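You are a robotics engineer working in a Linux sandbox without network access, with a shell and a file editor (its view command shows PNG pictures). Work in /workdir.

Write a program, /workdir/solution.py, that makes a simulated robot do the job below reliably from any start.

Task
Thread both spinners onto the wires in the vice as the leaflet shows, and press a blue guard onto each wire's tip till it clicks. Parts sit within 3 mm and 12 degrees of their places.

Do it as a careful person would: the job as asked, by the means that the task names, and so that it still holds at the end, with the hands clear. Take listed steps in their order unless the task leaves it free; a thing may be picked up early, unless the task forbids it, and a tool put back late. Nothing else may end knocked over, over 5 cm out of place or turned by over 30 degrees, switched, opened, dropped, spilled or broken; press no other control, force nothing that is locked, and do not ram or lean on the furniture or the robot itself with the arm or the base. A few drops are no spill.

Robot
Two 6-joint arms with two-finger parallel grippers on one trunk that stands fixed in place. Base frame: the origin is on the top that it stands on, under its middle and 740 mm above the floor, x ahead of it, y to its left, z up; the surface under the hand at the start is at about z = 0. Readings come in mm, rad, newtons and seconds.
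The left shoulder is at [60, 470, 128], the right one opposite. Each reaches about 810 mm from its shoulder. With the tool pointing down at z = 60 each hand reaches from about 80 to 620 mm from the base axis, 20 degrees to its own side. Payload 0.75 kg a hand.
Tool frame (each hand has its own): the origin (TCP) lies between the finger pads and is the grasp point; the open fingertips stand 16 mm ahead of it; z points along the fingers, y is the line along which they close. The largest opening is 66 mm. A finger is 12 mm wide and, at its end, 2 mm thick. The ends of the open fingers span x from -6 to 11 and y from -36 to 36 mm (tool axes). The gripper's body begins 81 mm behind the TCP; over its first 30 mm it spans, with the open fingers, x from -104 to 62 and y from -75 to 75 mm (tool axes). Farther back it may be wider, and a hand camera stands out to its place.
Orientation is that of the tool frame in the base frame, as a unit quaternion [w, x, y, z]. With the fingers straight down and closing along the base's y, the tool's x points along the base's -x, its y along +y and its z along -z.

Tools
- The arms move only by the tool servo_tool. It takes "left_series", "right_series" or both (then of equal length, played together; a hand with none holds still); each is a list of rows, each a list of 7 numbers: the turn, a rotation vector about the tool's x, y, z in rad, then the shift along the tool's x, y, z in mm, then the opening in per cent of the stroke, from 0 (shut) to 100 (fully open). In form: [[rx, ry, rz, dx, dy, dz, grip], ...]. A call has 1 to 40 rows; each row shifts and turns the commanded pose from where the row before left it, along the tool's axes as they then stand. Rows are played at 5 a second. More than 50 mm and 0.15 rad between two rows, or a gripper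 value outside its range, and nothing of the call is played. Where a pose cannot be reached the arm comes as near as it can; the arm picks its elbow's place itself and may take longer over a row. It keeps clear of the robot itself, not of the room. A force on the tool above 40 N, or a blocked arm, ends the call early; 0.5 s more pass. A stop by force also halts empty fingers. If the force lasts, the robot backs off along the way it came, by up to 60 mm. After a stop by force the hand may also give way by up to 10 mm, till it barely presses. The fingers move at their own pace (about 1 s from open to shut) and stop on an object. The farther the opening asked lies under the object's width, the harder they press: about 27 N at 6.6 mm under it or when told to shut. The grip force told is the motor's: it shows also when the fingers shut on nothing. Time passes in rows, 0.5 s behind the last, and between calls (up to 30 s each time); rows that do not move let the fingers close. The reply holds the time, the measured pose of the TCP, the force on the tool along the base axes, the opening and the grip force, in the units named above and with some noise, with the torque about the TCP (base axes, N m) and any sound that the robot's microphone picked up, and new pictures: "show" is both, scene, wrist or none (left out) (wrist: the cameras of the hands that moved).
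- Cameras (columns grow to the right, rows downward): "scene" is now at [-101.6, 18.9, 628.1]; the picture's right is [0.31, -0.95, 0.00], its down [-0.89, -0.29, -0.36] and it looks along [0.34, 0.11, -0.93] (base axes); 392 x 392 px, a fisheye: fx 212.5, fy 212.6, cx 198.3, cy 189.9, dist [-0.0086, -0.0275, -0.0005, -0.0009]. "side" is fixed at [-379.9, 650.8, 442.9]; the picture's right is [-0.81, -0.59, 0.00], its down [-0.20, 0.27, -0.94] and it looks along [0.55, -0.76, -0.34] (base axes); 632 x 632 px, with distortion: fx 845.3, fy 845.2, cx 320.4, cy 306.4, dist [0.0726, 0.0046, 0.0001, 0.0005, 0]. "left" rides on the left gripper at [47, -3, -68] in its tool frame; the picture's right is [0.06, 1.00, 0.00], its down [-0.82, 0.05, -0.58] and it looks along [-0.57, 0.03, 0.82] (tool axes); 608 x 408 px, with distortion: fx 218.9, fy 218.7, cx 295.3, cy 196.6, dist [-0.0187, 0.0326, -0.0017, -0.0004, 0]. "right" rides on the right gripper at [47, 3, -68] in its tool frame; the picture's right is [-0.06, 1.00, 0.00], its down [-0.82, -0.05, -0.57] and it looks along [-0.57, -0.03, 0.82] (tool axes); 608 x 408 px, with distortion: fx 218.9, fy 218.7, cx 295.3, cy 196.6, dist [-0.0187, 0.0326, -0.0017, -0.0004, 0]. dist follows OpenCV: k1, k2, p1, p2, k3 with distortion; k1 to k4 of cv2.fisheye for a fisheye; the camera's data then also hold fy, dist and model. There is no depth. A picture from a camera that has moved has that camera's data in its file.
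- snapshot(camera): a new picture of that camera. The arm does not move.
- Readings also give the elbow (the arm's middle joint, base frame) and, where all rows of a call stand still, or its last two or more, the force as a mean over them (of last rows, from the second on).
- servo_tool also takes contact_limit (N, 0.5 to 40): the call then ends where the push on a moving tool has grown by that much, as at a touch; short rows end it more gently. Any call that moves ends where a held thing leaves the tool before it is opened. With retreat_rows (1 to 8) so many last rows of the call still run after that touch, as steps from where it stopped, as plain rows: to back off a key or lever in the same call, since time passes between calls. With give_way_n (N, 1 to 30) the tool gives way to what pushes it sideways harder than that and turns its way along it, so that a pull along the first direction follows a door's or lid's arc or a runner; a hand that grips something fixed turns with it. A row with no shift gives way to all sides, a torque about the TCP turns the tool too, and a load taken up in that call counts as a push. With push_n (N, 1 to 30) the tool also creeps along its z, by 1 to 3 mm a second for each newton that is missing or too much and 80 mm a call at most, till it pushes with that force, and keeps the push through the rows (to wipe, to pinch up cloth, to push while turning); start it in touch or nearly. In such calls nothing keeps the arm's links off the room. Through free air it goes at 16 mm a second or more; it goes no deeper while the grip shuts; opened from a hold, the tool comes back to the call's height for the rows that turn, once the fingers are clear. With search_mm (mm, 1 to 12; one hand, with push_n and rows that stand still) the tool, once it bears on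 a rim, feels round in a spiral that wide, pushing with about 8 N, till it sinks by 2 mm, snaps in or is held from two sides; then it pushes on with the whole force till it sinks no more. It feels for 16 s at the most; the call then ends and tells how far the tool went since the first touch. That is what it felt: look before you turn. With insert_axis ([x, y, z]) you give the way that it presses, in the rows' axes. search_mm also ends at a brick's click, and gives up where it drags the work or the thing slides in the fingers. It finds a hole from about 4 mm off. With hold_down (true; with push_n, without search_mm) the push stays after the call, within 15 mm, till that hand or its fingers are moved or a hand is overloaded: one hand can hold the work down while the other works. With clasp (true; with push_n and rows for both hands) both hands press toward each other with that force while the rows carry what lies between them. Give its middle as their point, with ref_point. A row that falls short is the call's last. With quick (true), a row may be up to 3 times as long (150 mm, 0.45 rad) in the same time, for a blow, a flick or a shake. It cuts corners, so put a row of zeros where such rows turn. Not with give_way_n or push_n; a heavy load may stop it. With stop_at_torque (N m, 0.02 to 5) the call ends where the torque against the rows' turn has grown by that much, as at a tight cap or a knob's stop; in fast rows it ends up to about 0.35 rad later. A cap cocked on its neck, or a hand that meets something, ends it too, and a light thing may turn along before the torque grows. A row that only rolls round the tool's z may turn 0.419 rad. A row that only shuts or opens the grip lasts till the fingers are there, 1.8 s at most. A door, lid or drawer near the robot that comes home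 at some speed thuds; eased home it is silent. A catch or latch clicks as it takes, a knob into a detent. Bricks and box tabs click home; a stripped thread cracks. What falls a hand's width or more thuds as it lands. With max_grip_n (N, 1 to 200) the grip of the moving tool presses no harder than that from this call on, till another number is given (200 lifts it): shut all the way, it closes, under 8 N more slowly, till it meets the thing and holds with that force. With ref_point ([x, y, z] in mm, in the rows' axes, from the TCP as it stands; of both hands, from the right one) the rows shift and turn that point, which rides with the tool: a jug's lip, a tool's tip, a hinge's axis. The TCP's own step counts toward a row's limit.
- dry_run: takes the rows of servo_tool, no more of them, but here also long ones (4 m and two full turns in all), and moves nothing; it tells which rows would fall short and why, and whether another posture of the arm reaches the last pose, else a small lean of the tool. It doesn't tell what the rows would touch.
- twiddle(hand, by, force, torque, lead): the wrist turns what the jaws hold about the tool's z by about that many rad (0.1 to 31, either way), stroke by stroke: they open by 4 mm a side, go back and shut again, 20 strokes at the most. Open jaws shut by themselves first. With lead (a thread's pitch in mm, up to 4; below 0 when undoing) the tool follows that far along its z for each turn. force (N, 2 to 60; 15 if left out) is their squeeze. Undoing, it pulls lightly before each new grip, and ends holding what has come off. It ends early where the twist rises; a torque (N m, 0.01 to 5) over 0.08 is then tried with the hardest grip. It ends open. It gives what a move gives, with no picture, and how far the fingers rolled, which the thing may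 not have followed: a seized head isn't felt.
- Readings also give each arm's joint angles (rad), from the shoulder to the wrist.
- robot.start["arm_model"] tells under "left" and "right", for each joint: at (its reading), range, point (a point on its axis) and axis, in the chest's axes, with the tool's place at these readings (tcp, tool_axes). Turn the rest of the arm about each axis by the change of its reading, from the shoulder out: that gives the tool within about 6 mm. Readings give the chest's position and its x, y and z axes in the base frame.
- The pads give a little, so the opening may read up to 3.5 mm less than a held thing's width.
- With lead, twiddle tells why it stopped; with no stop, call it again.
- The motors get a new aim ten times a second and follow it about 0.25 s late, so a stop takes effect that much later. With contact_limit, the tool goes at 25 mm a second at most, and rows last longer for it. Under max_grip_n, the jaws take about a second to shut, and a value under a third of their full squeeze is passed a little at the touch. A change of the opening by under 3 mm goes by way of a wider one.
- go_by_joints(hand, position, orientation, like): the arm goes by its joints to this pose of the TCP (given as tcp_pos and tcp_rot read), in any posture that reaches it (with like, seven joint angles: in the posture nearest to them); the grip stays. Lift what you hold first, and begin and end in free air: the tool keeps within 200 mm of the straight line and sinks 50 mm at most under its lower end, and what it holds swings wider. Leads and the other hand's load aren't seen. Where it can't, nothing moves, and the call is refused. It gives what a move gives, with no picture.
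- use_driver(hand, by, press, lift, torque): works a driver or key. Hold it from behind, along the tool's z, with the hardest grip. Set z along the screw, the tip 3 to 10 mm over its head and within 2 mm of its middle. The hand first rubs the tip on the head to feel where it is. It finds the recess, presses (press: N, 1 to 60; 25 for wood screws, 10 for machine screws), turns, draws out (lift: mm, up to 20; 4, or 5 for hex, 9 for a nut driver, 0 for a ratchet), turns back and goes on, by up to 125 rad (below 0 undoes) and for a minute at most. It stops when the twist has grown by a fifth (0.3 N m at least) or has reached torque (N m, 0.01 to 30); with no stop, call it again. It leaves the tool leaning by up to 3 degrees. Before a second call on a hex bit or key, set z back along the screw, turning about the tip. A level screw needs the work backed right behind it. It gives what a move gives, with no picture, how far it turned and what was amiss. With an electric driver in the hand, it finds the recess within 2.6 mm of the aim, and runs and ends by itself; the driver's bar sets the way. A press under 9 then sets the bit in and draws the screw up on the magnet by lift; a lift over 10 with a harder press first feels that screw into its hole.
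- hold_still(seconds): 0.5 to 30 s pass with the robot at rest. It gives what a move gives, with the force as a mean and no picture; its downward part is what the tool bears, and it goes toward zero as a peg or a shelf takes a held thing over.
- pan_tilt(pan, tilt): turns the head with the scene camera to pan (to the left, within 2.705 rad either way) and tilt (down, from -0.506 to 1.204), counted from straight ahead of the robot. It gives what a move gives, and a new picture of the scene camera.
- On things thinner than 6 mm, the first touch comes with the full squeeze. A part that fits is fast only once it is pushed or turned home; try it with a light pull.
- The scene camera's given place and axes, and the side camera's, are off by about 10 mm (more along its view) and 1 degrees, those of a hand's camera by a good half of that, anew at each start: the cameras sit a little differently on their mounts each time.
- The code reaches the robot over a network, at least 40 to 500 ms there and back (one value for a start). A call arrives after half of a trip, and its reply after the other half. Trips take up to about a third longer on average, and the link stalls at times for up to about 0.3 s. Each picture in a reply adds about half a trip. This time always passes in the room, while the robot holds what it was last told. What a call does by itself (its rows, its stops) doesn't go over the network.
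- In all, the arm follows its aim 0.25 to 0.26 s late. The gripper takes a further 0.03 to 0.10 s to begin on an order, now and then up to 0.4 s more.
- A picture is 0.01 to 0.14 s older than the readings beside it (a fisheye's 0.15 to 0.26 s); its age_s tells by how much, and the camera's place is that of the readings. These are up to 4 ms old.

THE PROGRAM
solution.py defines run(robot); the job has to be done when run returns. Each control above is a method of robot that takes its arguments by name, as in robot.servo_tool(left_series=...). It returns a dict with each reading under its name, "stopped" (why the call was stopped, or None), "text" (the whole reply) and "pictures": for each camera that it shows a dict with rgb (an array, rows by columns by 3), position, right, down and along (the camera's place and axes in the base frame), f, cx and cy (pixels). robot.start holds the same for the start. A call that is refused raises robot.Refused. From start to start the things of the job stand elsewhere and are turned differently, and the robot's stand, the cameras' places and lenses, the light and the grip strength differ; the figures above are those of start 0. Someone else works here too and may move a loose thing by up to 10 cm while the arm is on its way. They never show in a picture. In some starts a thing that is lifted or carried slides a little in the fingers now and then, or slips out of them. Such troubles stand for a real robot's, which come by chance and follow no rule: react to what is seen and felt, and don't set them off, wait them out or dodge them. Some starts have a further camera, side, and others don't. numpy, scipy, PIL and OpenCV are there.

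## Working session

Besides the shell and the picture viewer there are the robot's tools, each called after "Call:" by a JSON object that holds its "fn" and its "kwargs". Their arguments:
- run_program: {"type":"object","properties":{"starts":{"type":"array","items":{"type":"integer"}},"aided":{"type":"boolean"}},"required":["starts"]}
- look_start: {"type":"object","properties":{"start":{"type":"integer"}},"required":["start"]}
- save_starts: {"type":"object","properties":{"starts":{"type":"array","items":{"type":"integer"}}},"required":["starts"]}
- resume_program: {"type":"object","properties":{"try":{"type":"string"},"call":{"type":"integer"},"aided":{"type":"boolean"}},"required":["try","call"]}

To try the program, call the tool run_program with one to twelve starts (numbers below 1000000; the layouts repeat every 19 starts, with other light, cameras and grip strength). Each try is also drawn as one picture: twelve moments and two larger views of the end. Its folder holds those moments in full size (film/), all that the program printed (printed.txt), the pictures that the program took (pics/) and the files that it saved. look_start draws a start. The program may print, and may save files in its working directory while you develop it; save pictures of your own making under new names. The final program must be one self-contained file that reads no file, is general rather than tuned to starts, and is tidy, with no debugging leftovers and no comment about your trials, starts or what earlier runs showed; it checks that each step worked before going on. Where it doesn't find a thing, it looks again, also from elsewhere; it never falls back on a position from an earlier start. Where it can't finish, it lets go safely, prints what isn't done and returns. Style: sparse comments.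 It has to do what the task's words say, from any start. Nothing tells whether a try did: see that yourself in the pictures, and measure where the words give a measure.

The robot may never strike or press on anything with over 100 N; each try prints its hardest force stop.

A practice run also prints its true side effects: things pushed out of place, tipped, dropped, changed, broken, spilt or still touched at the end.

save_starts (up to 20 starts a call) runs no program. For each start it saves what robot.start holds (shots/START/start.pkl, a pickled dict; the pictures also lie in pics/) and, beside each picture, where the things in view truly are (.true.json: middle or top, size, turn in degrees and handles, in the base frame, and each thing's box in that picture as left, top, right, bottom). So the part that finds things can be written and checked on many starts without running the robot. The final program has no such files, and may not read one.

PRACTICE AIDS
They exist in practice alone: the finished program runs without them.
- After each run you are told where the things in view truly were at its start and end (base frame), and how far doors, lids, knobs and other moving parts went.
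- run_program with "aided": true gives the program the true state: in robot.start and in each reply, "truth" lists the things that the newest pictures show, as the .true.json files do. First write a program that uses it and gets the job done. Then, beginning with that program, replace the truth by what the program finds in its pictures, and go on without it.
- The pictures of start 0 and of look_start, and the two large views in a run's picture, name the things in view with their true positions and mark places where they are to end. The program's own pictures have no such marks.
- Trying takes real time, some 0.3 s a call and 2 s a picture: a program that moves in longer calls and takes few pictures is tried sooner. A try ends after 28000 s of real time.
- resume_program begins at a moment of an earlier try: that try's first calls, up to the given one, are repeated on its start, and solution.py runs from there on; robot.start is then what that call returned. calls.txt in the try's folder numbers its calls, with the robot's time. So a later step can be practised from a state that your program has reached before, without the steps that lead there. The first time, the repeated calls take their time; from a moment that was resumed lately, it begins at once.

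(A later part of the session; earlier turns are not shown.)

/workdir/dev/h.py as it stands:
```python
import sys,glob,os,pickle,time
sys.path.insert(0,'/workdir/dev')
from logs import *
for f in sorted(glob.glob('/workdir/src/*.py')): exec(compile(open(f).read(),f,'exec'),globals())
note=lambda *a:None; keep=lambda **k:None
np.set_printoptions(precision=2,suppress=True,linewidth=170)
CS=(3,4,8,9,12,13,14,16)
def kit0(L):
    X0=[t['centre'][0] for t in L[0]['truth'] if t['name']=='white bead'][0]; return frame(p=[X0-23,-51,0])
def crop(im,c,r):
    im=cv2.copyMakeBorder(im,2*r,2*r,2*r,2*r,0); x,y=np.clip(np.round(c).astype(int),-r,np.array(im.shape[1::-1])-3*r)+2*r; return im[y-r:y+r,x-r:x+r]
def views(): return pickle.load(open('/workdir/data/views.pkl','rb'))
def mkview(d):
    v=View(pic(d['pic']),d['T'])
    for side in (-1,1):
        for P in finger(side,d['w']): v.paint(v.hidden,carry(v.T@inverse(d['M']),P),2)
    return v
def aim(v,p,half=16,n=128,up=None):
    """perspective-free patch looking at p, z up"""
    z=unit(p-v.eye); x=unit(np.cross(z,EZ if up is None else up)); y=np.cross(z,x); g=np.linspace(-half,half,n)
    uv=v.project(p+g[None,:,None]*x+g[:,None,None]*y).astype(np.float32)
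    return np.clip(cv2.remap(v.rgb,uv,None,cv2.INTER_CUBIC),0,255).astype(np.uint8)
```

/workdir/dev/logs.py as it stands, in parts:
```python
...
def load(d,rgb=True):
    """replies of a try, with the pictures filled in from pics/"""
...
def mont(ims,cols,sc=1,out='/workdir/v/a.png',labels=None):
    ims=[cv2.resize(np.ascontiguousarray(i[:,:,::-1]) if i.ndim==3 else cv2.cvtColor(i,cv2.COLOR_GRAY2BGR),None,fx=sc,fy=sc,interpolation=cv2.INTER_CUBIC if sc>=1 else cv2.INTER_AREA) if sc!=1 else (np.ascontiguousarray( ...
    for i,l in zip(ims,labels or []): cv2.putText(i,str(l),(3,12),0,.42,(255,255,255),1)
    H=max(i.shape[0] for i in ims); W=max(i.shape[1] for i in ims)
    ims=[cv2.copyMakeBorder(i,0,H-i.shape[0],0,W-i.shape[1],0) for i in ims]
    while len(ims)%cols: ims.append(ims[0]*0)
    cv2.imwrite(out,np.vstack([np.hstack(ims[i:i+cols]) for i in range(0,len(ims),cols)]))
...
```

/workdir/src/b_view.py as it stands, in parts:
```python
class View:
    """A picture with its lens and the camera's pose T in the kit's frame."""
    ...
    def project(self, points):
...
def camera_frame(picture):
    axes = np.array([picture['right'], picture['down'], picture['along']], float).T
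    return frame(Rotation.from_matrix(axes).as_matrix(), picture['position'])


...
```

Call:
{"fn": "run_program", "kwargs": {"starts": [114,115,117,118,121,123,125,129], "aided": true}}

```text
start 114: the program ran to its end; ended at 1656 s after 609 calls; force stops 0; side effects: none; picture: runs/022_start114/film.png
truly, at the start (base frame, mm): red sleeve middle [92.0, 95.0, 18.0], turned 121.0 degrees; black bead middle [193.0, 149.0, 22.0], turned -90.0 degrees; brass spinner body middle [90.0, -188.0, 22.0], turned -41.0 degrees; yellow bead middle [245.0, 89.0, 22.0], turned -90.0 degrees; brass bell weight middle [185.0, -85.0, 16.0], turned 139.0 degrees; red bead middle [141.0, 149.0, 22.0], turned -90.0 degrees; silver twin blade middle [39.0, -214.0, 6.0], turned -9.0 degrees; red bead middle [245.0, 209.0, 22.0], turned -90.0 degrees; green sleeve middle [337.0, -97.0, 9.0], turned 81.0 degrees; white bead middle [193.0, 89.0, 22.0], turned -90.0 degrees; silver spinner body middle [155.0, -230.0, 19.0], turned 57.0 degrees; orange bead middle [245.0, 149.0, 22.0], turned -90.0 degrees; yellow bead middle [141.0, 89.0, 22.0], turned -90.0 degrees; brass twin blade middle [285.0, -190.0, 6.0], turned -106.0 degrees; black bead middle [193.0, 209.0, 22.0], turned -90.0 degrees; blue tip guard middle [151.0, 268.0, 8.0], turned -160.0 degrees
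truly, at the end (base frame, mm): red sleeve middle [120.0, -1.0, 76.0], turned -132.0 degrees; black bead middle [120.0, -101.0, 153.0], turned 38.0 degrees; brass spinner body middle [121.0, -1.0, 108.0], turned -112.0 degrees; yellow bead middle [120.0, -2.0, 126.0], turned 104.0 degrees; brass bell weight middle [120.0, -2.0, 138.0], turned -37.0 degrees; red bead middle [120.0, -1.0, 149.0], turned 27.0 degrees; silver twin blade middle [120.0, -2.0, 161.0], turned -88.0 degrees; red bead middle [120.0, -1.0, 172.0], turned 0.0 degrees; green sleeve middle [120.0, -101.0, 76.0], turned 56.0 degrees; white bead middle [120.0, -102.0, 90.0], turned 150.0 degrees; silver spinner body middle [121.0, -101.0, 105.0], turned 176.0 degrees; orange bead middle [120.0, -101.0, 120.0], turned 147.0 degrees; yellow bead middle [120.0, -101.0, 131.0], turned 2.0 degrees; brass twin blade middle [120.0, -101.0, 142.0], turned -90.0 degrees; black bead middle [120.0, -1.0, 90.0], turned -166.0 degrees; blue tip guard middle [120.0, -101.0, 173.0], turned 50.0 degrees
Trying again: dropped the green sleeve
Trying again: dropped the silver body
Trying again: the silver body is no longer where it was
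Both spinners are threaded and their guards have clicked home.

start 115: the program ran to its end; ended at 1626 s after 556 calls; force stops 0; side effects: none; picture: runs/022_start115/film.png
truly, at the start (base frame, mm): red sleeve middle [362.0, -34.0, 9.0], turned 34.0 degrees; black bead middle [243.0, 149.0, 22.0], turned -90.0 degrees; brass spinner body middle [94.0, -185.0, 13.0], turned 148.0 degrees; yellow bead middle [295.0, 89.0, 22.0], turned -90.0 degrees; brass bell weight middle [345.0, -243.0, 7.0], turned 166.0 degrees; red bead middle [191.0, 149.0, 22.0], turned -90.0 degrees; silver twin blade middle [145.0, -207.0, 15.0], turned 34.0 degrees; red bead middle [295.0, 209.0, 22.0], turned -90.0 degrees; green sleeve middle [396.0, -130.0, 9.0], turned 96.0 degrees; white bead middle [243.0, 89.0, 22.0], turned -90.0 degrees; silver spinner body middle [153.0, -259.0, 19.0], turned 54.0 degrees; orange bead middle [295.0, 149.0, 22.0], turned -90.0 degrees; yellow bead middle [191.0, 89.0, 22.0], turned -90.0 degrees; brass twin blade middle [142.0, -325.0, 15.0], turned 152.0 degrees; black bead middle [243.0, 209.0, 22.0], turned -90.0 degrees; blue tip guard middle [290.0, -158.0, 17.0], turned 85.0 degrees
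truly, at the end (base frame, mm): red sleeve middle [170.0, -1.0, 76.0], turned 114.0 degrees; black bead middle [170.0, -102.0, 153.0], turned 45.0 degrees; brass spinner body middle [171.0, -1.0, 108.0], turned -64.0 degrees; yellow bead middle [170.0, -101.0, 131.0], turned -20.0 degrees; brass bell weight middle [170.0, 0.0, 138.0], turned -73.0 degrees; red bead middle [170.0, -2.0, 149.0], turned 96.0 degrees; silver twin blade middle [171.0, -1.0, 161.0], turned 91.0 degrees; red bead middle [171.0, -1.0, 172.0], turned 66.0 degrees; green sleeve middle [171.0, -101.0, 76.0], turned 100.0 degrees; white bead middle [170.0, -101.0, 90.0], turned -4.0 degrees; silver spinner body middle [170.0, -101.0, 105.0], turned 138.0 degrees; orange bead middle [170.0, -101.0, 120.0], turned 59.0 degrees; yellow bead middle [171.0, -1.0, 126.0], turned -38.0 degrees; brass twin blade middle [170.0, -102.0, 142.0], turned -88.0 degrees; black bead middle [170.0, 0.0, 90.0], turned 3.0 degrees; blue tip guard middle [170.0, -101.0, 173.0], turned 174.0 degrees
Trying again: the black bead missed the wire
Trying again: dropped the yellow bead
Trying again: dropped the red bead
Both spinners are threaded and their guards have clicked home.

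start 117: the program ran to its end; ended at 1313 s after 390 calls; force stops 0; side effects: none; picture: runs/022_start117/film.png
truly, at the start (base frame, mm): red sleeve middle [139.0, 59.0, 18.0], turned -51.0 degrees; black bead middle [243.0, 149.0, 22.0], turned -90.0 degrees; brass spinner body middle [162.0, 120.0, 22.0], turned -87.0 degrees; yellow bead middle [295.0, 89.0, 22.0], turned -90.0 degrees; brass bell weight middle [73.0, -68.0, 7.0], turned 166.0 degrees; red bead middle [191.0, 149.0, 22.0], turned -90.0 degrees; silver twin blade middle [143.0, -296.0, 15.0], turned 107.0 degrees; red bead middle [295.0, 209.0, 22.0], turned -90.0 degrees; green sleeve middle [225.0, -47.0, 18.0], turned -166.0 degrees; white bead middle [243.0, 89.0, 22.0], turned -90.0 degrees; silver spinner body middle [310.0, -94.0, 19.0], turned -75.0 degrees; orange bead middle [295.0, 149.0, 22.0], turned -90.0 degrees; yellow bead middle [191.0, 89.0, 22.0], turned -90.0 degrees; brass twin blade middle [377.0, -219.0, 6.0], turned -39.0 degrees; black bead middle [243.0, 209.0, 22.0], turned -90.0 degrees; blue tip guard middle [340.0, -49.0, 8.0], turned 159.0 degrees
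truly, at the end (base frame, mm): red sleeve middle [170.0, -1.0, 76.0], turned 54.0 degrees; black bead middle [243.0, 149.0, 22.0], turned -90.0 degrees; brass spinner body middle [170.0, -1.0, 108.0], turned 98.0 degrees; yellow bead middle [295.0, 89.0, 22.0], turned -90.0 degrees; brass bell weight middle [-58.0, 155.0, 7.0], turned -106.0 degrees; red bead middle [191.0, 149.0, 22.0], turned -90.0 degrees; silver twin blade middle [143.0, -296.0, 15.0], turned 107.0 degrees; red bead middle [295.0, 209.0, 22.0], turned -90.0 degrees; green sleeve middle [169.0, -101.0, 76.0], turned 38.0 degrees; white bead middle [170.0, -101.0, 90.0], turned 149.0 degrees; silver spinner body middle [169.0, -101.0, 105.0], turned 38.0 degrees; orange bead middle [170.0, -102.0, 120.0], turned 14.0 degrees; yellow bead middle [170.0, -1.0, 126.0], turned -126.0 degrees; brass twin blade middle [377.0, -219.0, 6.0], turned -39.0 degrees; black bead middle [170.0, -1.0, 90.0], turned 31.0 degrees; blue tip guard middle [340.0, -49.0, 8.0], turned 159.0 degrees
Trying again: dropped the yellow bead
Trying again: dropped the brass bell
Trying again: the brass bell is nowhere to be seen
Trying again: the brass bell is nowhere to be seen
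Trying again: the brass bell is nowhere to be seen
t_on(part, wire)
    ~~~~~~~~~~~^^^^^^^^^^^^
  File "solution.py", line 1595, in fit_on
    self.search(part)
    ~~~~~~~~~~~^^^^^^
  File "solution.py", line 1718, in my_search
    if fails[0] >= 3: raise GiveUp(part.name)
                      ^^^^^^^^^^^^^^^^^^^^^^^
<run_path>.GiveUp: brass bell

start 118: the program ran to its end; ended at 1459 s after 544 calls; force stops 0; side effects: none; picture: runs/022_start118/film.png
truly, at the start (base frame, mm): red sleeve middle [343.0, -227.0, 9.0], turned 168.0 degrees; black bead middle [243.0, 149.0, 22.0], turned -90.0 degrees; brass spinner body middle [255.0, -339.0, 22.0], turned 124.0 degrees; yellow bead middle [295.0, 89.0, 22.0], turned -90.0 degrees; brass bell weight middle [135.0, -183.0, 16.0], turned -160.0 degrees; red bead middle [191.0, 149.0, 22.0], turned -90.0 degrees; silver twin blade middle [186.0, -351.0, 15.0], turned -97.0 degrees; red bead middle [295.0, 209.0, 22.0], turned -90.0 degrees; green sleeve middle [94.0, -99.0, 9.0], turned 122.0 degrees; white bead middle [243.0, 89.0, 22.0], turned -90.0 degrees; silver spinner body middle [323.0, 26.0, 19.0], turned -33.0 degrees; orange bead middle [295.0, 149.0, 22.0], turned -90.0 degrees; yellow bead middle [191.0, 89.0, 22.0], turned -90.0 degrees; brass twin blade middle [256.0, -235.0, 15.0], turned 129.0 degrees; black bead middle [243.0, 209.0, 22.0], turned -90.0 degrees; blue tip guard middle [351.0, -85.0, 8.0], turned 158.0 degrees
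truly, at the end (base frame, mm): red sleeve middle [170.0, -1.0, 76.0], turned -45.0 degrees; black bead middle [170.0, -101.0, 153.0], turned -139.0 degrees; brass spinner body middle [170.0, -1.0, 108.0], turned 35.0 degrees; yellow bead middle [170.0, -101.0, 131.0], turned -9.0 degrees; brass bell weight middle [171.0, -1.0, 138.0], turned -72.0 degrees; red bead middle [170.0, 0.0, 149.0], turned 49.0 degrees; silver twin blade middle [170.0, 0.0, 161.0], turned 91.0 degrees; red bead middle [170.0, 0.0, 172.0], turned -35.0 degrees; green sleeve middle [171.0, -101.0, 76.0], turned -145.0 degrees; white bead middle [170.0, -101.0, 90.0], turned -7.0 degrees; silver spinner body middle [169.0, -101.0, 105.0], turned 29.0 degrees; orange bead middle [170.0, -101.0, 120.0], turned 14.0 degrees; yellow bead middle [170.0, -1.0, 126.0], turned 45.0 degrees; brass twin blade middle [170.0, -101.0, 142.0], turned -90.0 degrees; black bead middle [170.0, -1.0, 90.0], turned 60.0 degrees; blue tip guard middle [170.0, -1.0, 192.0], turned -114.0 degrees
Trying again: dropped the red sleeve
Trying again: dropped the silver body
Both spinners are threaded and their guards have clicked home.

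start 121: the program ran to its end; ended at 1686 s after 661 calls; force stops 0; side effects: none; picture: runs/022_start121/film.png
truly, at the start (base frame, mm): red sleeve middle [373.0, -22.0, 9.0], turned -80.0 degrees; black bead middle [243.0, 149.0, 22.0], turned -90.0 degrees; brass spinner body middle [378.0, -326.0, 13.0], turned -58.0 degrees; yellow bead middle [295.0, 89.0, 22.0], turned -90.0 degrees; brass bell weight middle [382.0, -109.0, 7.0], turned 23.0 degrees; red bead middle [191.0, 149.0, 22.0], turned -90.0 degrees; silver twin blade middle [312.0, -131.0, 15.0], turned -179.0 degrees; red bead middle [295.0, 209.0, 22.0], turned -90.0 degrees; green sleeve middle [97.0, -25.0, 9.0], turned 64.0 degrees; white bead middle [243.0, 89.0, 22.0], turned -90.0 degrees; silver spinner body middle [231.0, -19.0, 19.0], turned 154.0 degrees; orange bead middle [295.0, 149.0, 22.0], turned -90.0 degrees; yellow bead middle [191.0, 89.0, 22.0], turned -90.0 degrees; brass twin blade middle [160.0, -346.0, 15.0], turned 12.0 degrees; black bead middle [243.0, 209.0, 22.0], turned -90.0 degrees; blue tip guard middle [351.0, 203.0, 8.0], turned 150.0 degrees
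truly, at the end (base frame, mm): red sleeve middle [171.0, -1.0, 76.0], turned 6.0 degrees; black bead middle [171.0, -1.0, 90.0], turned 105.0 degrees; brass spinner body middle [170.0, 0.0, 108.0], turned 80.0 degrees; yellow bead middle [170.0, -100.0, 131.0], turned 173.0 degrees; brass bell weight middle [169.0, -1.0, 138.0], turned 128.0 degrees; red bead middle [170.0, -2.0, 149.0], turned -152.0 degrees; silver twin blade middle [170.0, -1.0, 161.0], turned -91.0 degrees; red bead middle [170.0, -1.0, 172.0], turned 137.0 degrees; green sleeve middle [171.0, -101.0, 76.0], turned -35.0 degrees; white bead middle [170.0, -101.0, 90.0], turned 146.0 degrees; silver spinner body middle [170.0, -101.0, 105.0], turned -20.0 degrees; orange bead middle [170.0, -101.0, 120.0], turned 12.0 degrees; yellow bead middle [170.0, -1.0, 126.0], turned 1.0 degrees; brass twin blade middle [170.0, -100.0, 142.0], turned -90.0 degrees; black bead middle [170.0, -101.0, 153.0], turned -23.0 degrees; blue tip guard middle [170.0, -101.0, 173.0], turned -9.0 degrees
Trying again: dropped the green sleeve
Trying again: right hand out of reach, approached as far as the arm can: row 4 (row 4: the arm would meet the robot's body; short by 15.0 mm and 0.017 rad)
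Trying again: right hand out of reach, approached as far as the arm can: row 4 (row 4: the arm would meet the robot's body; short by 14.0 mm and 0.017 rad)
Trying again: right hand out of reach, approached as far as the arm can: row 2 (row 2: the arm would meet the robot's body; short by 3.0 mm and 0.0 rad)
Trying again: right hand out of reach, approached as far as the arm can: row 2 (row 2: the arm would meet the robot's body; short by 4.0 mm and 0.0 rad)
Trying again: right hand out of reach, approached as far as the arm can: row 2 (row 2: the arm would meet the robot's body; short by 3.0 mm and 0.0 rad)
Trying again: right hand out of reach, approached as far as the arm can: row 2 (row 2: the arm would meet the robot's body; short by 4.0 mm and 0.0 rad)
Trying again: dropped the yellow bead
Both spinners are threaded and their guards have clicked home.

start 123: the program ran to its end; ended at 1624 s after 593 calls; force stops 0; side effects: none; picture: runs/022_start123/film.png
truly, at the start (base frame, mm): red sleeve middle [191.0, -297.0, 5.0], turned 68.0 degrees; black bead middle [343.0, 149.0, 22.0], turned -90.0 degrees; brass spinner body middle [439.0, -368.0, 13.0], turned -53.0 degrees; yellow bead middle [395.0, 89.0, 22.0], turned -90.0 degrees; brass bell weight middle [295.0, -220.0, 16.0], turned 176.0 degrees; red bead middle [291.0, 149.0, 22.0], turned -90.0 degrees; silver twin blade middle [295.0, -359.0, 15.0], turned -178.0 degrees; red bead middle [395.0, 209.0, 22.0], turned -90.0 degrees; green sleeve middle [369.0, -97.0, 18.0], turned -163.0 degrees; white bead middle [343.0, 89.0, 22.0], turned -90.0 degrees; silver spinner body middle [192.0, -79.0, 10.0], turned 59.0 degrees; orange bead middle [395.0, 149.0, 22.0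], turned -90.0 degrees; yellow bead middle [291.0, 89.0, 22.0], turned -90.0 degrees; brass twin blade middle [456.0, -204.0, 6.0], turned 94.0 degrees; black bead middle [343.0, 209.0, 22.0], turned -90.0 degrees; blue tip guard middle [206.0, -15.0, 6.0], turned 90.0 degrees
truly, at the end (base frame, mm): red sleeve middle [269.0, -1.0, 76.0], turned 21.0 degrees; black bead middle [269.0, -1.0, 90.0], turned 0.0 degrees; brass spinner body middle [269.0, -1.0, 108.0], turned 83.0 degrees; yellow bead middle [270.0, -101.0, 131.0], turned 5.0 degrees; brass bell weight middle [270.0, 0.0, 138.0], turned -52.0 degrees; red bead middle [270.0, 0.0, 149.0], turned 128.0 degrees; silver twin blade middle [270.0, -2.0, 161.0], turned -81.0 degrees; red bead middle [270.0, -1.0, 172.0], turned 85.0 degrees; green sleeve middle [270.0, -101.0, 76.0], turned 153.0 degrees; white bead middle [270.0, -101.0, 90.0], turned -167.0 degrees; silver spinner body middle [270.0, -101.0, 105.0], turned 158.0 degrees; orange bead middle [269.0, -101.0, 120.0], turned -105.0 degrees; yellow bead middle [270.0, -1.0, 126.0], turned 30.0 degrees; brass twin blade middle [270.0, -100.0, 142.0], turned -73.0 degrees; black bead middle [270.0, -100.0, 153.0], turned 150.0 degrees; blue tip guard middle [142.0, -432.0, 6.0], turned -140.0 degrees
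Trying again: dropped the brass blade
Trying again: dropped the blue guard
Trying again: the blue guard is nowhere to be seen
Trying again: the blue guard is nowhere to be seen
Trying again: the blue guard is nowhere to be seen
t_on(part, wire)
    ~~~~~~~~~~~^^^^^^^^^^^^
  File "solution.py", line 1595, in fit_on
    self.search(part)
    ~~~~~~~~~~~^^^^^^
  File "solution.py", line 1718, in my_search
    if fails[0] >= 3: raise GiveUp(part.name)
                      ^^^^^^^^^^^^^^^^^^^^^^^
<run_path>.GiveUp: blue guard

start 125: the program ran to its end; ended at 1389 s after 530 calls; force stops 0; side effects: none; picture: runs/022_start125/film.png
truly, at the start (base frame, mm): red sleeve middle [352.0, -118.0, 9.0], turned -86.0 degrees; black bead middle [243.0, 149.0, 22.0], turned -90.0 degrees; brass spinner body middle [364.0, 101.0, 13.0], turned -26.0 degrees; yellow bead middle [295.0, 89.0, 22.0], turned -90.0 degrees; brass bell weight middle [285.0, -286.0, 16.0], turned 137.0 degrees; red bead middle [191.0, 149.0, 22.0], turned -90.0 degrees; silver twin blade middle [121.0, -273.0, 15.0], turned 43.0 degrees; red bead middle [295.0, 209.0, 22.0], turned -90.0 degrees; green sleeve middle [243.0, 18.0, 18.0], turned 10.0 degrees; white bead middle [243.0, 89.0, 22.0], turned -90.0 degrees; silver spinner body middle [317.0, -334.0, 19.0], turned 58.0 degrees; orange bead middle [295.0, 149.0, 22.0], turned -90.0 degrees; yellow bead middle [191.0, 89.0, 22.0], turned -90.0 degrees; brass twin blade middle [366.0, -226.0, 6.0], turned -144.0 degrees; black bead middle [243.0, 209.0, 22.0], turned -90.0 degrees; blue tip guard middle [215.0, -330.0, 17.0], turned 60.0 degrees
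truly, at the end (base frame, mm): red sleeve middle [170.0, 0.0, 76.0], turned 39.0 degrees; black bead middle [170.0, -1.0, 90.0], turned 0.0 degrees; brass spinner body middle [171.0, -1.0, 108.0], turned -163.0 degrees; yellow bead middle [170.0, -101.0, 131.0], turned 5.0 degrees; brass bell weight middle [171.0, 0.0, 138.0], turned -68.0 degrees; red bead middle [171.0, 0.0, 149.0], turned 112.0 degrees; silver twin blade middle [170.0, 0.0, 161.0], turned -90.0 degrees; red bead middle [170.0, -1.0, 172.0], turned -24.0 degrees; green sleeve middle [171.0, -100.0, 76.0], turned -154.0 degrees; white bead middle [170.0, -101.0, 90.0], turned 149.0 degrees; silver spinner body middle [170.0, -101.0, 105.0], turned 174.0 degrees; orange bead middle [170.0, -101.0, 120.0], turned 63.0 degrees; yellow bead middle [171.0, -1.0, 126.0], turned -91.0 degrees; brass twin blade middle [170.0, -100.0, 142.0], turned -85.0 degrees; black bead middle [170.0, -101.0, 153.0], turned 134.0 degrees; blue tip guard middle [170.0, -101.0, 173.0], turned -29.0 degrees
Trying again: dropped the yellow bead
Trying again: dropped the red bead
Both spinners are threaded and their guards have clicked home.

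start 129: the program ran to its end; ended at 1441 s after 568 calls; force stops 0; side effects: none; picture: runs/022_start129/film.png
truly, at the start (base frame, mm): red sleeve middle [176.0, -318.0, 18.0], turned 64.0 degrees; black bead middle [293.0, 149.0, 22.0], turned -90.0 degrees; brass spinner body middle [441.0, -212.0, 13.0], turned 25.0 degrees; yellow bead middle [345.0, 89.0, 22.0], turned -90.0 degrees; brass bell weight middle [260.0, -162.0, 16.0], turned -23.0 degrees; red bead middle [241.0, 149.0, 22.0], turned -90.0 degrees; silver twin blade middle [212.0, -272.0, 15.0], turned 23.0 degrees; red bead middle [345.0, 209.0, 22.0], turned -90.0 degrees; green sleeve middle [360.0, -67.0, 18.0], turned 53.0 degrees; white bead middle [293.0, 89.0, 22.0], turned -90.0 degrees; silver spinner body middle [393.0, -73.0, 10.0], turned -77.0 degrees; orange bead middle [345.0, 149.0, 22.0], turned -90.0 degrees; yellow bead middle [241.0, 89.0, 22.0], turned -90.0 degrees; brass twin blade middle [426.0, -142.0, 6.0], turned 30.0 degrees; black bead middle [293.0, 209.0, 22.0], turned -90.0 degrees; blue tip guard middle [173.0, 212.0, 17.0], turned 60.0 degrees
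truly, at the end (base frame, mm): red sleeve middle [220.0, 0.0, 76.0], turned 55.0 degrees; black bead middle [221.0, 0.0, 90.0], turned 30.0 degrees; brass spinner body middle [220.0, -1.0, 108.0], turned -176.0 degrees; yellow bead middle [221.0, -1.0, 126.0], turned 0.0 degrees; brass bell weight middle [220.0, -1.0, 138.0], turned -131.0 degrees; red bead middle [221.0, 0.0, 149.0], turned -1.0 degrees; silver twin blade middle [220.0, 0.0, 161.0], turned -84.0 degrees; red bead middle [220.0, 0.0, 172.0], turned 103.0 degrees; green sleeve middle [220.0, -100.0, 76.0], turned 169.0 degrees; white bead middle [220.0, -101.0, 90.0], turned -167.0 degrees; silver spinner body middle [220.0, -100.0, 105.0], turned 40.0 degrees; orange bead middle [220.0, -100.0, 120.0], turned -175.0 degrees; yellow bead middle [221.0, -101.0, 131.0], turned 5.0 degrees; brass twin blade middle [220.0, -100.0, 142.0], turned 89.0 degrees; black bead middle [219.0, -101.0, 153.0], turned 164.0 degrees; blue tip guard middle [220.0, -1.0, 192.0], turned 38.0 degrees
Trying again: dropped the red sleeve
Trying again: dropped the brass body
Both spinners are threaded and their guards have clicked home.
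```

```bash
cd /workdir
grep -n -m1 -B12 "would meet" runs/022_start121/notes.txt | cut -c1-170; echo ...; awk '/INJECT drop green/{f=1} f' runs/022_start121/notes.txt | grep -v "approach\|rest \|held" | head -60 | cut -c1-150
```

```text
48-78 t217 TROUBLE dropped the green sleeve
49-82 t222 on wire green sleeve 0.08 [-0.72 -0.02 0.41] 0.56 False
50-83 t226 on wire green sleeve 0.09 [-0.22 -0.46 -1.14] -1.32 False
51-84 t230 on wire green sleeve 0.06 [-0.01 -0.21 0.88] 0.36 False
52-91 t250 found [[green sleeve [-263. -1. 5.]]]
53-91 t250 PICK green sleeve right lean -40.00 cost 0.95 23.99 2.18 True
54-93 t266 recheck green sleeve 0.78 [-2.04 -0.43 -0.07 -0. -0. -0.03] 0
55-95 t277  rest green sleeve [[0.77 91] [0.77 90] [0.77 92] [0.77 89]]
56-95 t277  rest green sleeve [[0.78 90] [0.78 90] [0.78 91] [0.76 89]]
57-95 t277 inspect green sleeve 0.78 [-2.29 -0.3 0.55 -0.13 -0.22 -0.06]
58-95 t277 PICK green sleeve right lean 48.00 cost 1.17 23.98 1.96 True
59-96 t283 recheck green sleeve 0.82 [ 0.32 0.85 -0.21 -0. -0. -0.01] 95
60:97 t285 TROUBLE right hand out of reach, approached as far as the arm can: row 4 (row 4: the arm would meet the robot's body; short by 15.0 mm and 0.017 rad)
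...
78 t217 INJECT drop green sleeve [-72.69 -41.13 252.52]
78 t217 TROUBLE dropped the green sleeve
82 t222 on wire green sleeve 0.08 [-0.72 -0.02 0.41] 0.56 False
83 t226 on wire green sleeve 0.09 [-0.22 -0.46 -1.14] -1.32 False
84 t230 on wire green sleeve 0.06 [-0.01 -0.21 0.88] 0.36 False
91 t250 found [[green sleeve [-263. -1. 5.]]]
91 t250 PICK green sleeve right lean -40.00 cost 0.95 23.99 2.18 True
93 t266 recheck green sleeve 0.78 [-2.04 -0.43 -0.07 -0. -0. -0.03] 0
95 t277 inspect green sleeve 0.78 [-2.29 -0.3 0.55 -0.13 -0.22 -0.06]
95 t277 PICK green sleeve right lean 48.00 cost 1.17 23.98 1.96 True
96 t283 recheck green sleeve 0.82 [ 0.32 0.85 -0.21 -0. -0. -0.01] 95
98 t286 PICK green sleeve right lean 48.00 cost 2.19 23.98 2.17 True
100 t291 recheck green sleeve 0.84 [ 0.12 0.04 -0.1 -0. -0. 0. ] 112
102 t294 PICK green sleeve right lean 48.00 cost 3.21 23.98 2.27 True
104 t298 recheck green sleeve 0.83 [ 0.27 0.04 0. -0. -0. 0. ] 111
106 t300 PICK green sleeve right lean 48.00 cost 4.21 23.98 2.26 True
108 t304 recheck green sleeve 0.84 [ 0.08 -0.16 0.01 -0. -0. 0. ] 113
110 t307 PICK green sleeve right lean 48.00 cost 5.21 23.98 2.26 True
112 t311 recheck green sleeve 0.82 [ 0.08 0.02 -0.02 -0. -0. 0. ] 113
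114 t314 PICK green sleeve right lean 48.00 cost 6.21 23.98 2.27 True
116 t318 recheck green sleeve 0.82 [ 0.05 -0.09 0.03 -0. -0. -0. ] 113
118 t320 PICK green sleeve right lean 48.00 cost 7.21 23.98 2.25 True
120 t325 recheck green sleeve 0.84 [-0.02 0. 0.05 -0. -0. -0. ] 110
123 t330 recheck green sleeve 0.76 [ 0.4 -0.35 0.33 -0. -0. -0. ] 39
124 t332 down [ -0.41 -0.25 -12.37] [ 0.17 -0.14 0.88 0. 0. -0.01]
126 t334 shut 8.80 9.98 [-0.03 -0.44 0.8 -0. 0. -0.01]
133 t357 over tip [-0.64 0.27 5.46]
134 t360  force [-0.30 -4.10 8.30]
134 t360 entered [-0.37 1.31 -2.22]
135 t362  force [0.60 0.40 3.30]
135 t362 entered [ -0.05 0.6 -10.4 ]
136 t368  force [0.70 -1.00 3.50]
136 t368 low [-0.27 0.86 0.15]
140 t380 on wire green sleeve 0.68 [0.25 0.15 0.31] -1.14 True
140 t380 PICK black bead left lean 16.00 cost 0.01 26.80 0 True
142 t390 recheck black bead 0.45 [-0.39 0.18 -0.06 -0. -0. 0. ] 236
144 t394 recheck black bead 0.54 [ 0.21 -0.15 -0.14 -0. 0. -0. ] 227
145 t395 down [ 0.62 -0.94 -9.93] [-0.27 1.73 1.31 0. 0. 0. ]
147 t397 shut 11.80 12.80 [-0.26 0.77 1.14 -0. -0. 0. ]
153 t414 over tip [-0.01 -0.23 5.01]
154 t417  force [3.10 -8.80 2.10]
154 t417 entered [ 0.91 0.55 -5.97]
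155 t422  force [0.60 -1.40 2.90]
155 t422 low [ 1.05 0.72 -3.83]
159 t430 on wire black bead 0.61 [ 0.58 -0.22 0.53] -1.94 True
159 t430 PICK white bead right lean 16.00 cost 0.01 26.80 0 True
161 t438 recheck white bead 0.61 [ 0.14 -0.18 -0.08 0. 0. 0. ] 235
168 t454 recheck white bead 0.69 [-0.07 -0.02 0.04 -0. 0. 0. ] 163
169 t456 down [ 0.41 0.45 -13.37] [-1.09 0.61 1.39 0. -0. 0. ]
171 t458 shut 11.60 12.80 [-0.98 0.72 1.09 0. -0. 0. ]
180 t482 over tip [-0.21 -0.64 6.03]
181 t485  force [0.40 0.40 2.50]
181 t485  SLID 0.60 0.02 [ 0.61 -0. -0.64 -0.01 0.04 -0. ]
181 t485 entered [-0.69 -0.13 -6.77]
182 t490  force [-0.10 0.00 3.10]
182 t490 low [-0.09 0.36 1.48]
187 t498 on wire white bead 0.42 [ 0.04 -0.1 0.29] -1.51 True
187 t498 PICK brass body right lean 24.00 cost 0.05 27.87 0 True
188 t502 recheck brass body 0.37 [-0.77 -0.78 -0.07 0. 0. 0. ] 17
188 t502 inspect brass body 0.53 [-0.34 -0.44 0.32 -0.01 0. -0. ]
```

```bash
cd /workdir; python3 - <<'E'
import sys; sys.path.insert(0,'dev')
from logs import *
ims=[cv2.imread('start0/pics/000_side.png')[:,:,::-1],cv2.resize(cv2.imread('start0/pics/000_scene.png')[:,:,::-1],(632,632))]
mont(ims,2)
E
ls runs/022_start117/film
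```

```text
00_0s.png
01_38s.png
02_85s.png
03_152s.png
04_231s.png
05_328s.png
06_414s.png
07_585s.png
08_809s.png
09_1006s.png
10_1183s.png
11_1313s.png
```

View /workdir/v/a.png

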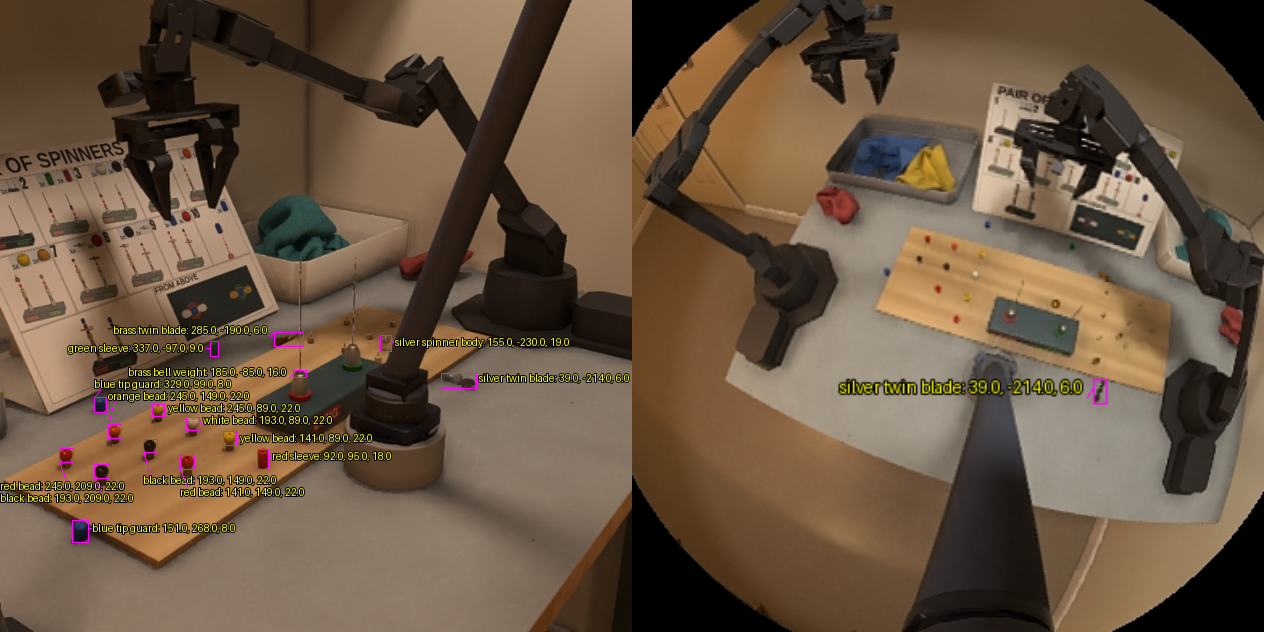

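```bash
cd /workdir; export OMP_NUM_THREADS=1 OPENBLAS_NUM_THREADS=1; python3 - <<'E'
import sys; sys.path.insert(0,'dev')
from h import *
import json
d=json.load(open('start0/pics/000_scene.json')); print({k:v for k,v in d.items() if k in('position','f')})
p=dict(d,rgb=np.zeros((392,392,3))); v=View(p,camera_frame(p))
u,w=np.mgrid[-400:700:3,-800:800:3]; P=np.dstack([u,w,0*u]).reshape(-1,3); uv=v.project(P)
for px in ((727,380),(850,442),(1100,510),(1215,522),(775,265),(810,205),(745,345),(770,368),(1170,490),(1205,492)):
    q=(np.array(px)-[632,0])*392/632; print(px,P[np.argmin(np.linalg.norm(uv-q,axis=1))])
E
```

```text
{'position': [-101.6, 18.9, 628.1], 'f': 212.5}
(727, 380) [-184  505    0]
(850, 442) [-184  190    0]
(1100, 510) [-181 -305    0]
(1215, 522) [-199 -668    0]
(775, 265) [101 514   0]
(810, 205) [278 511   0]
(745, 345) [-94 493   0]
(770, 368) [-115  406    0]
(1170, 490) [-121 -467    0]
(1205, 492) [-121 -587    0]
```

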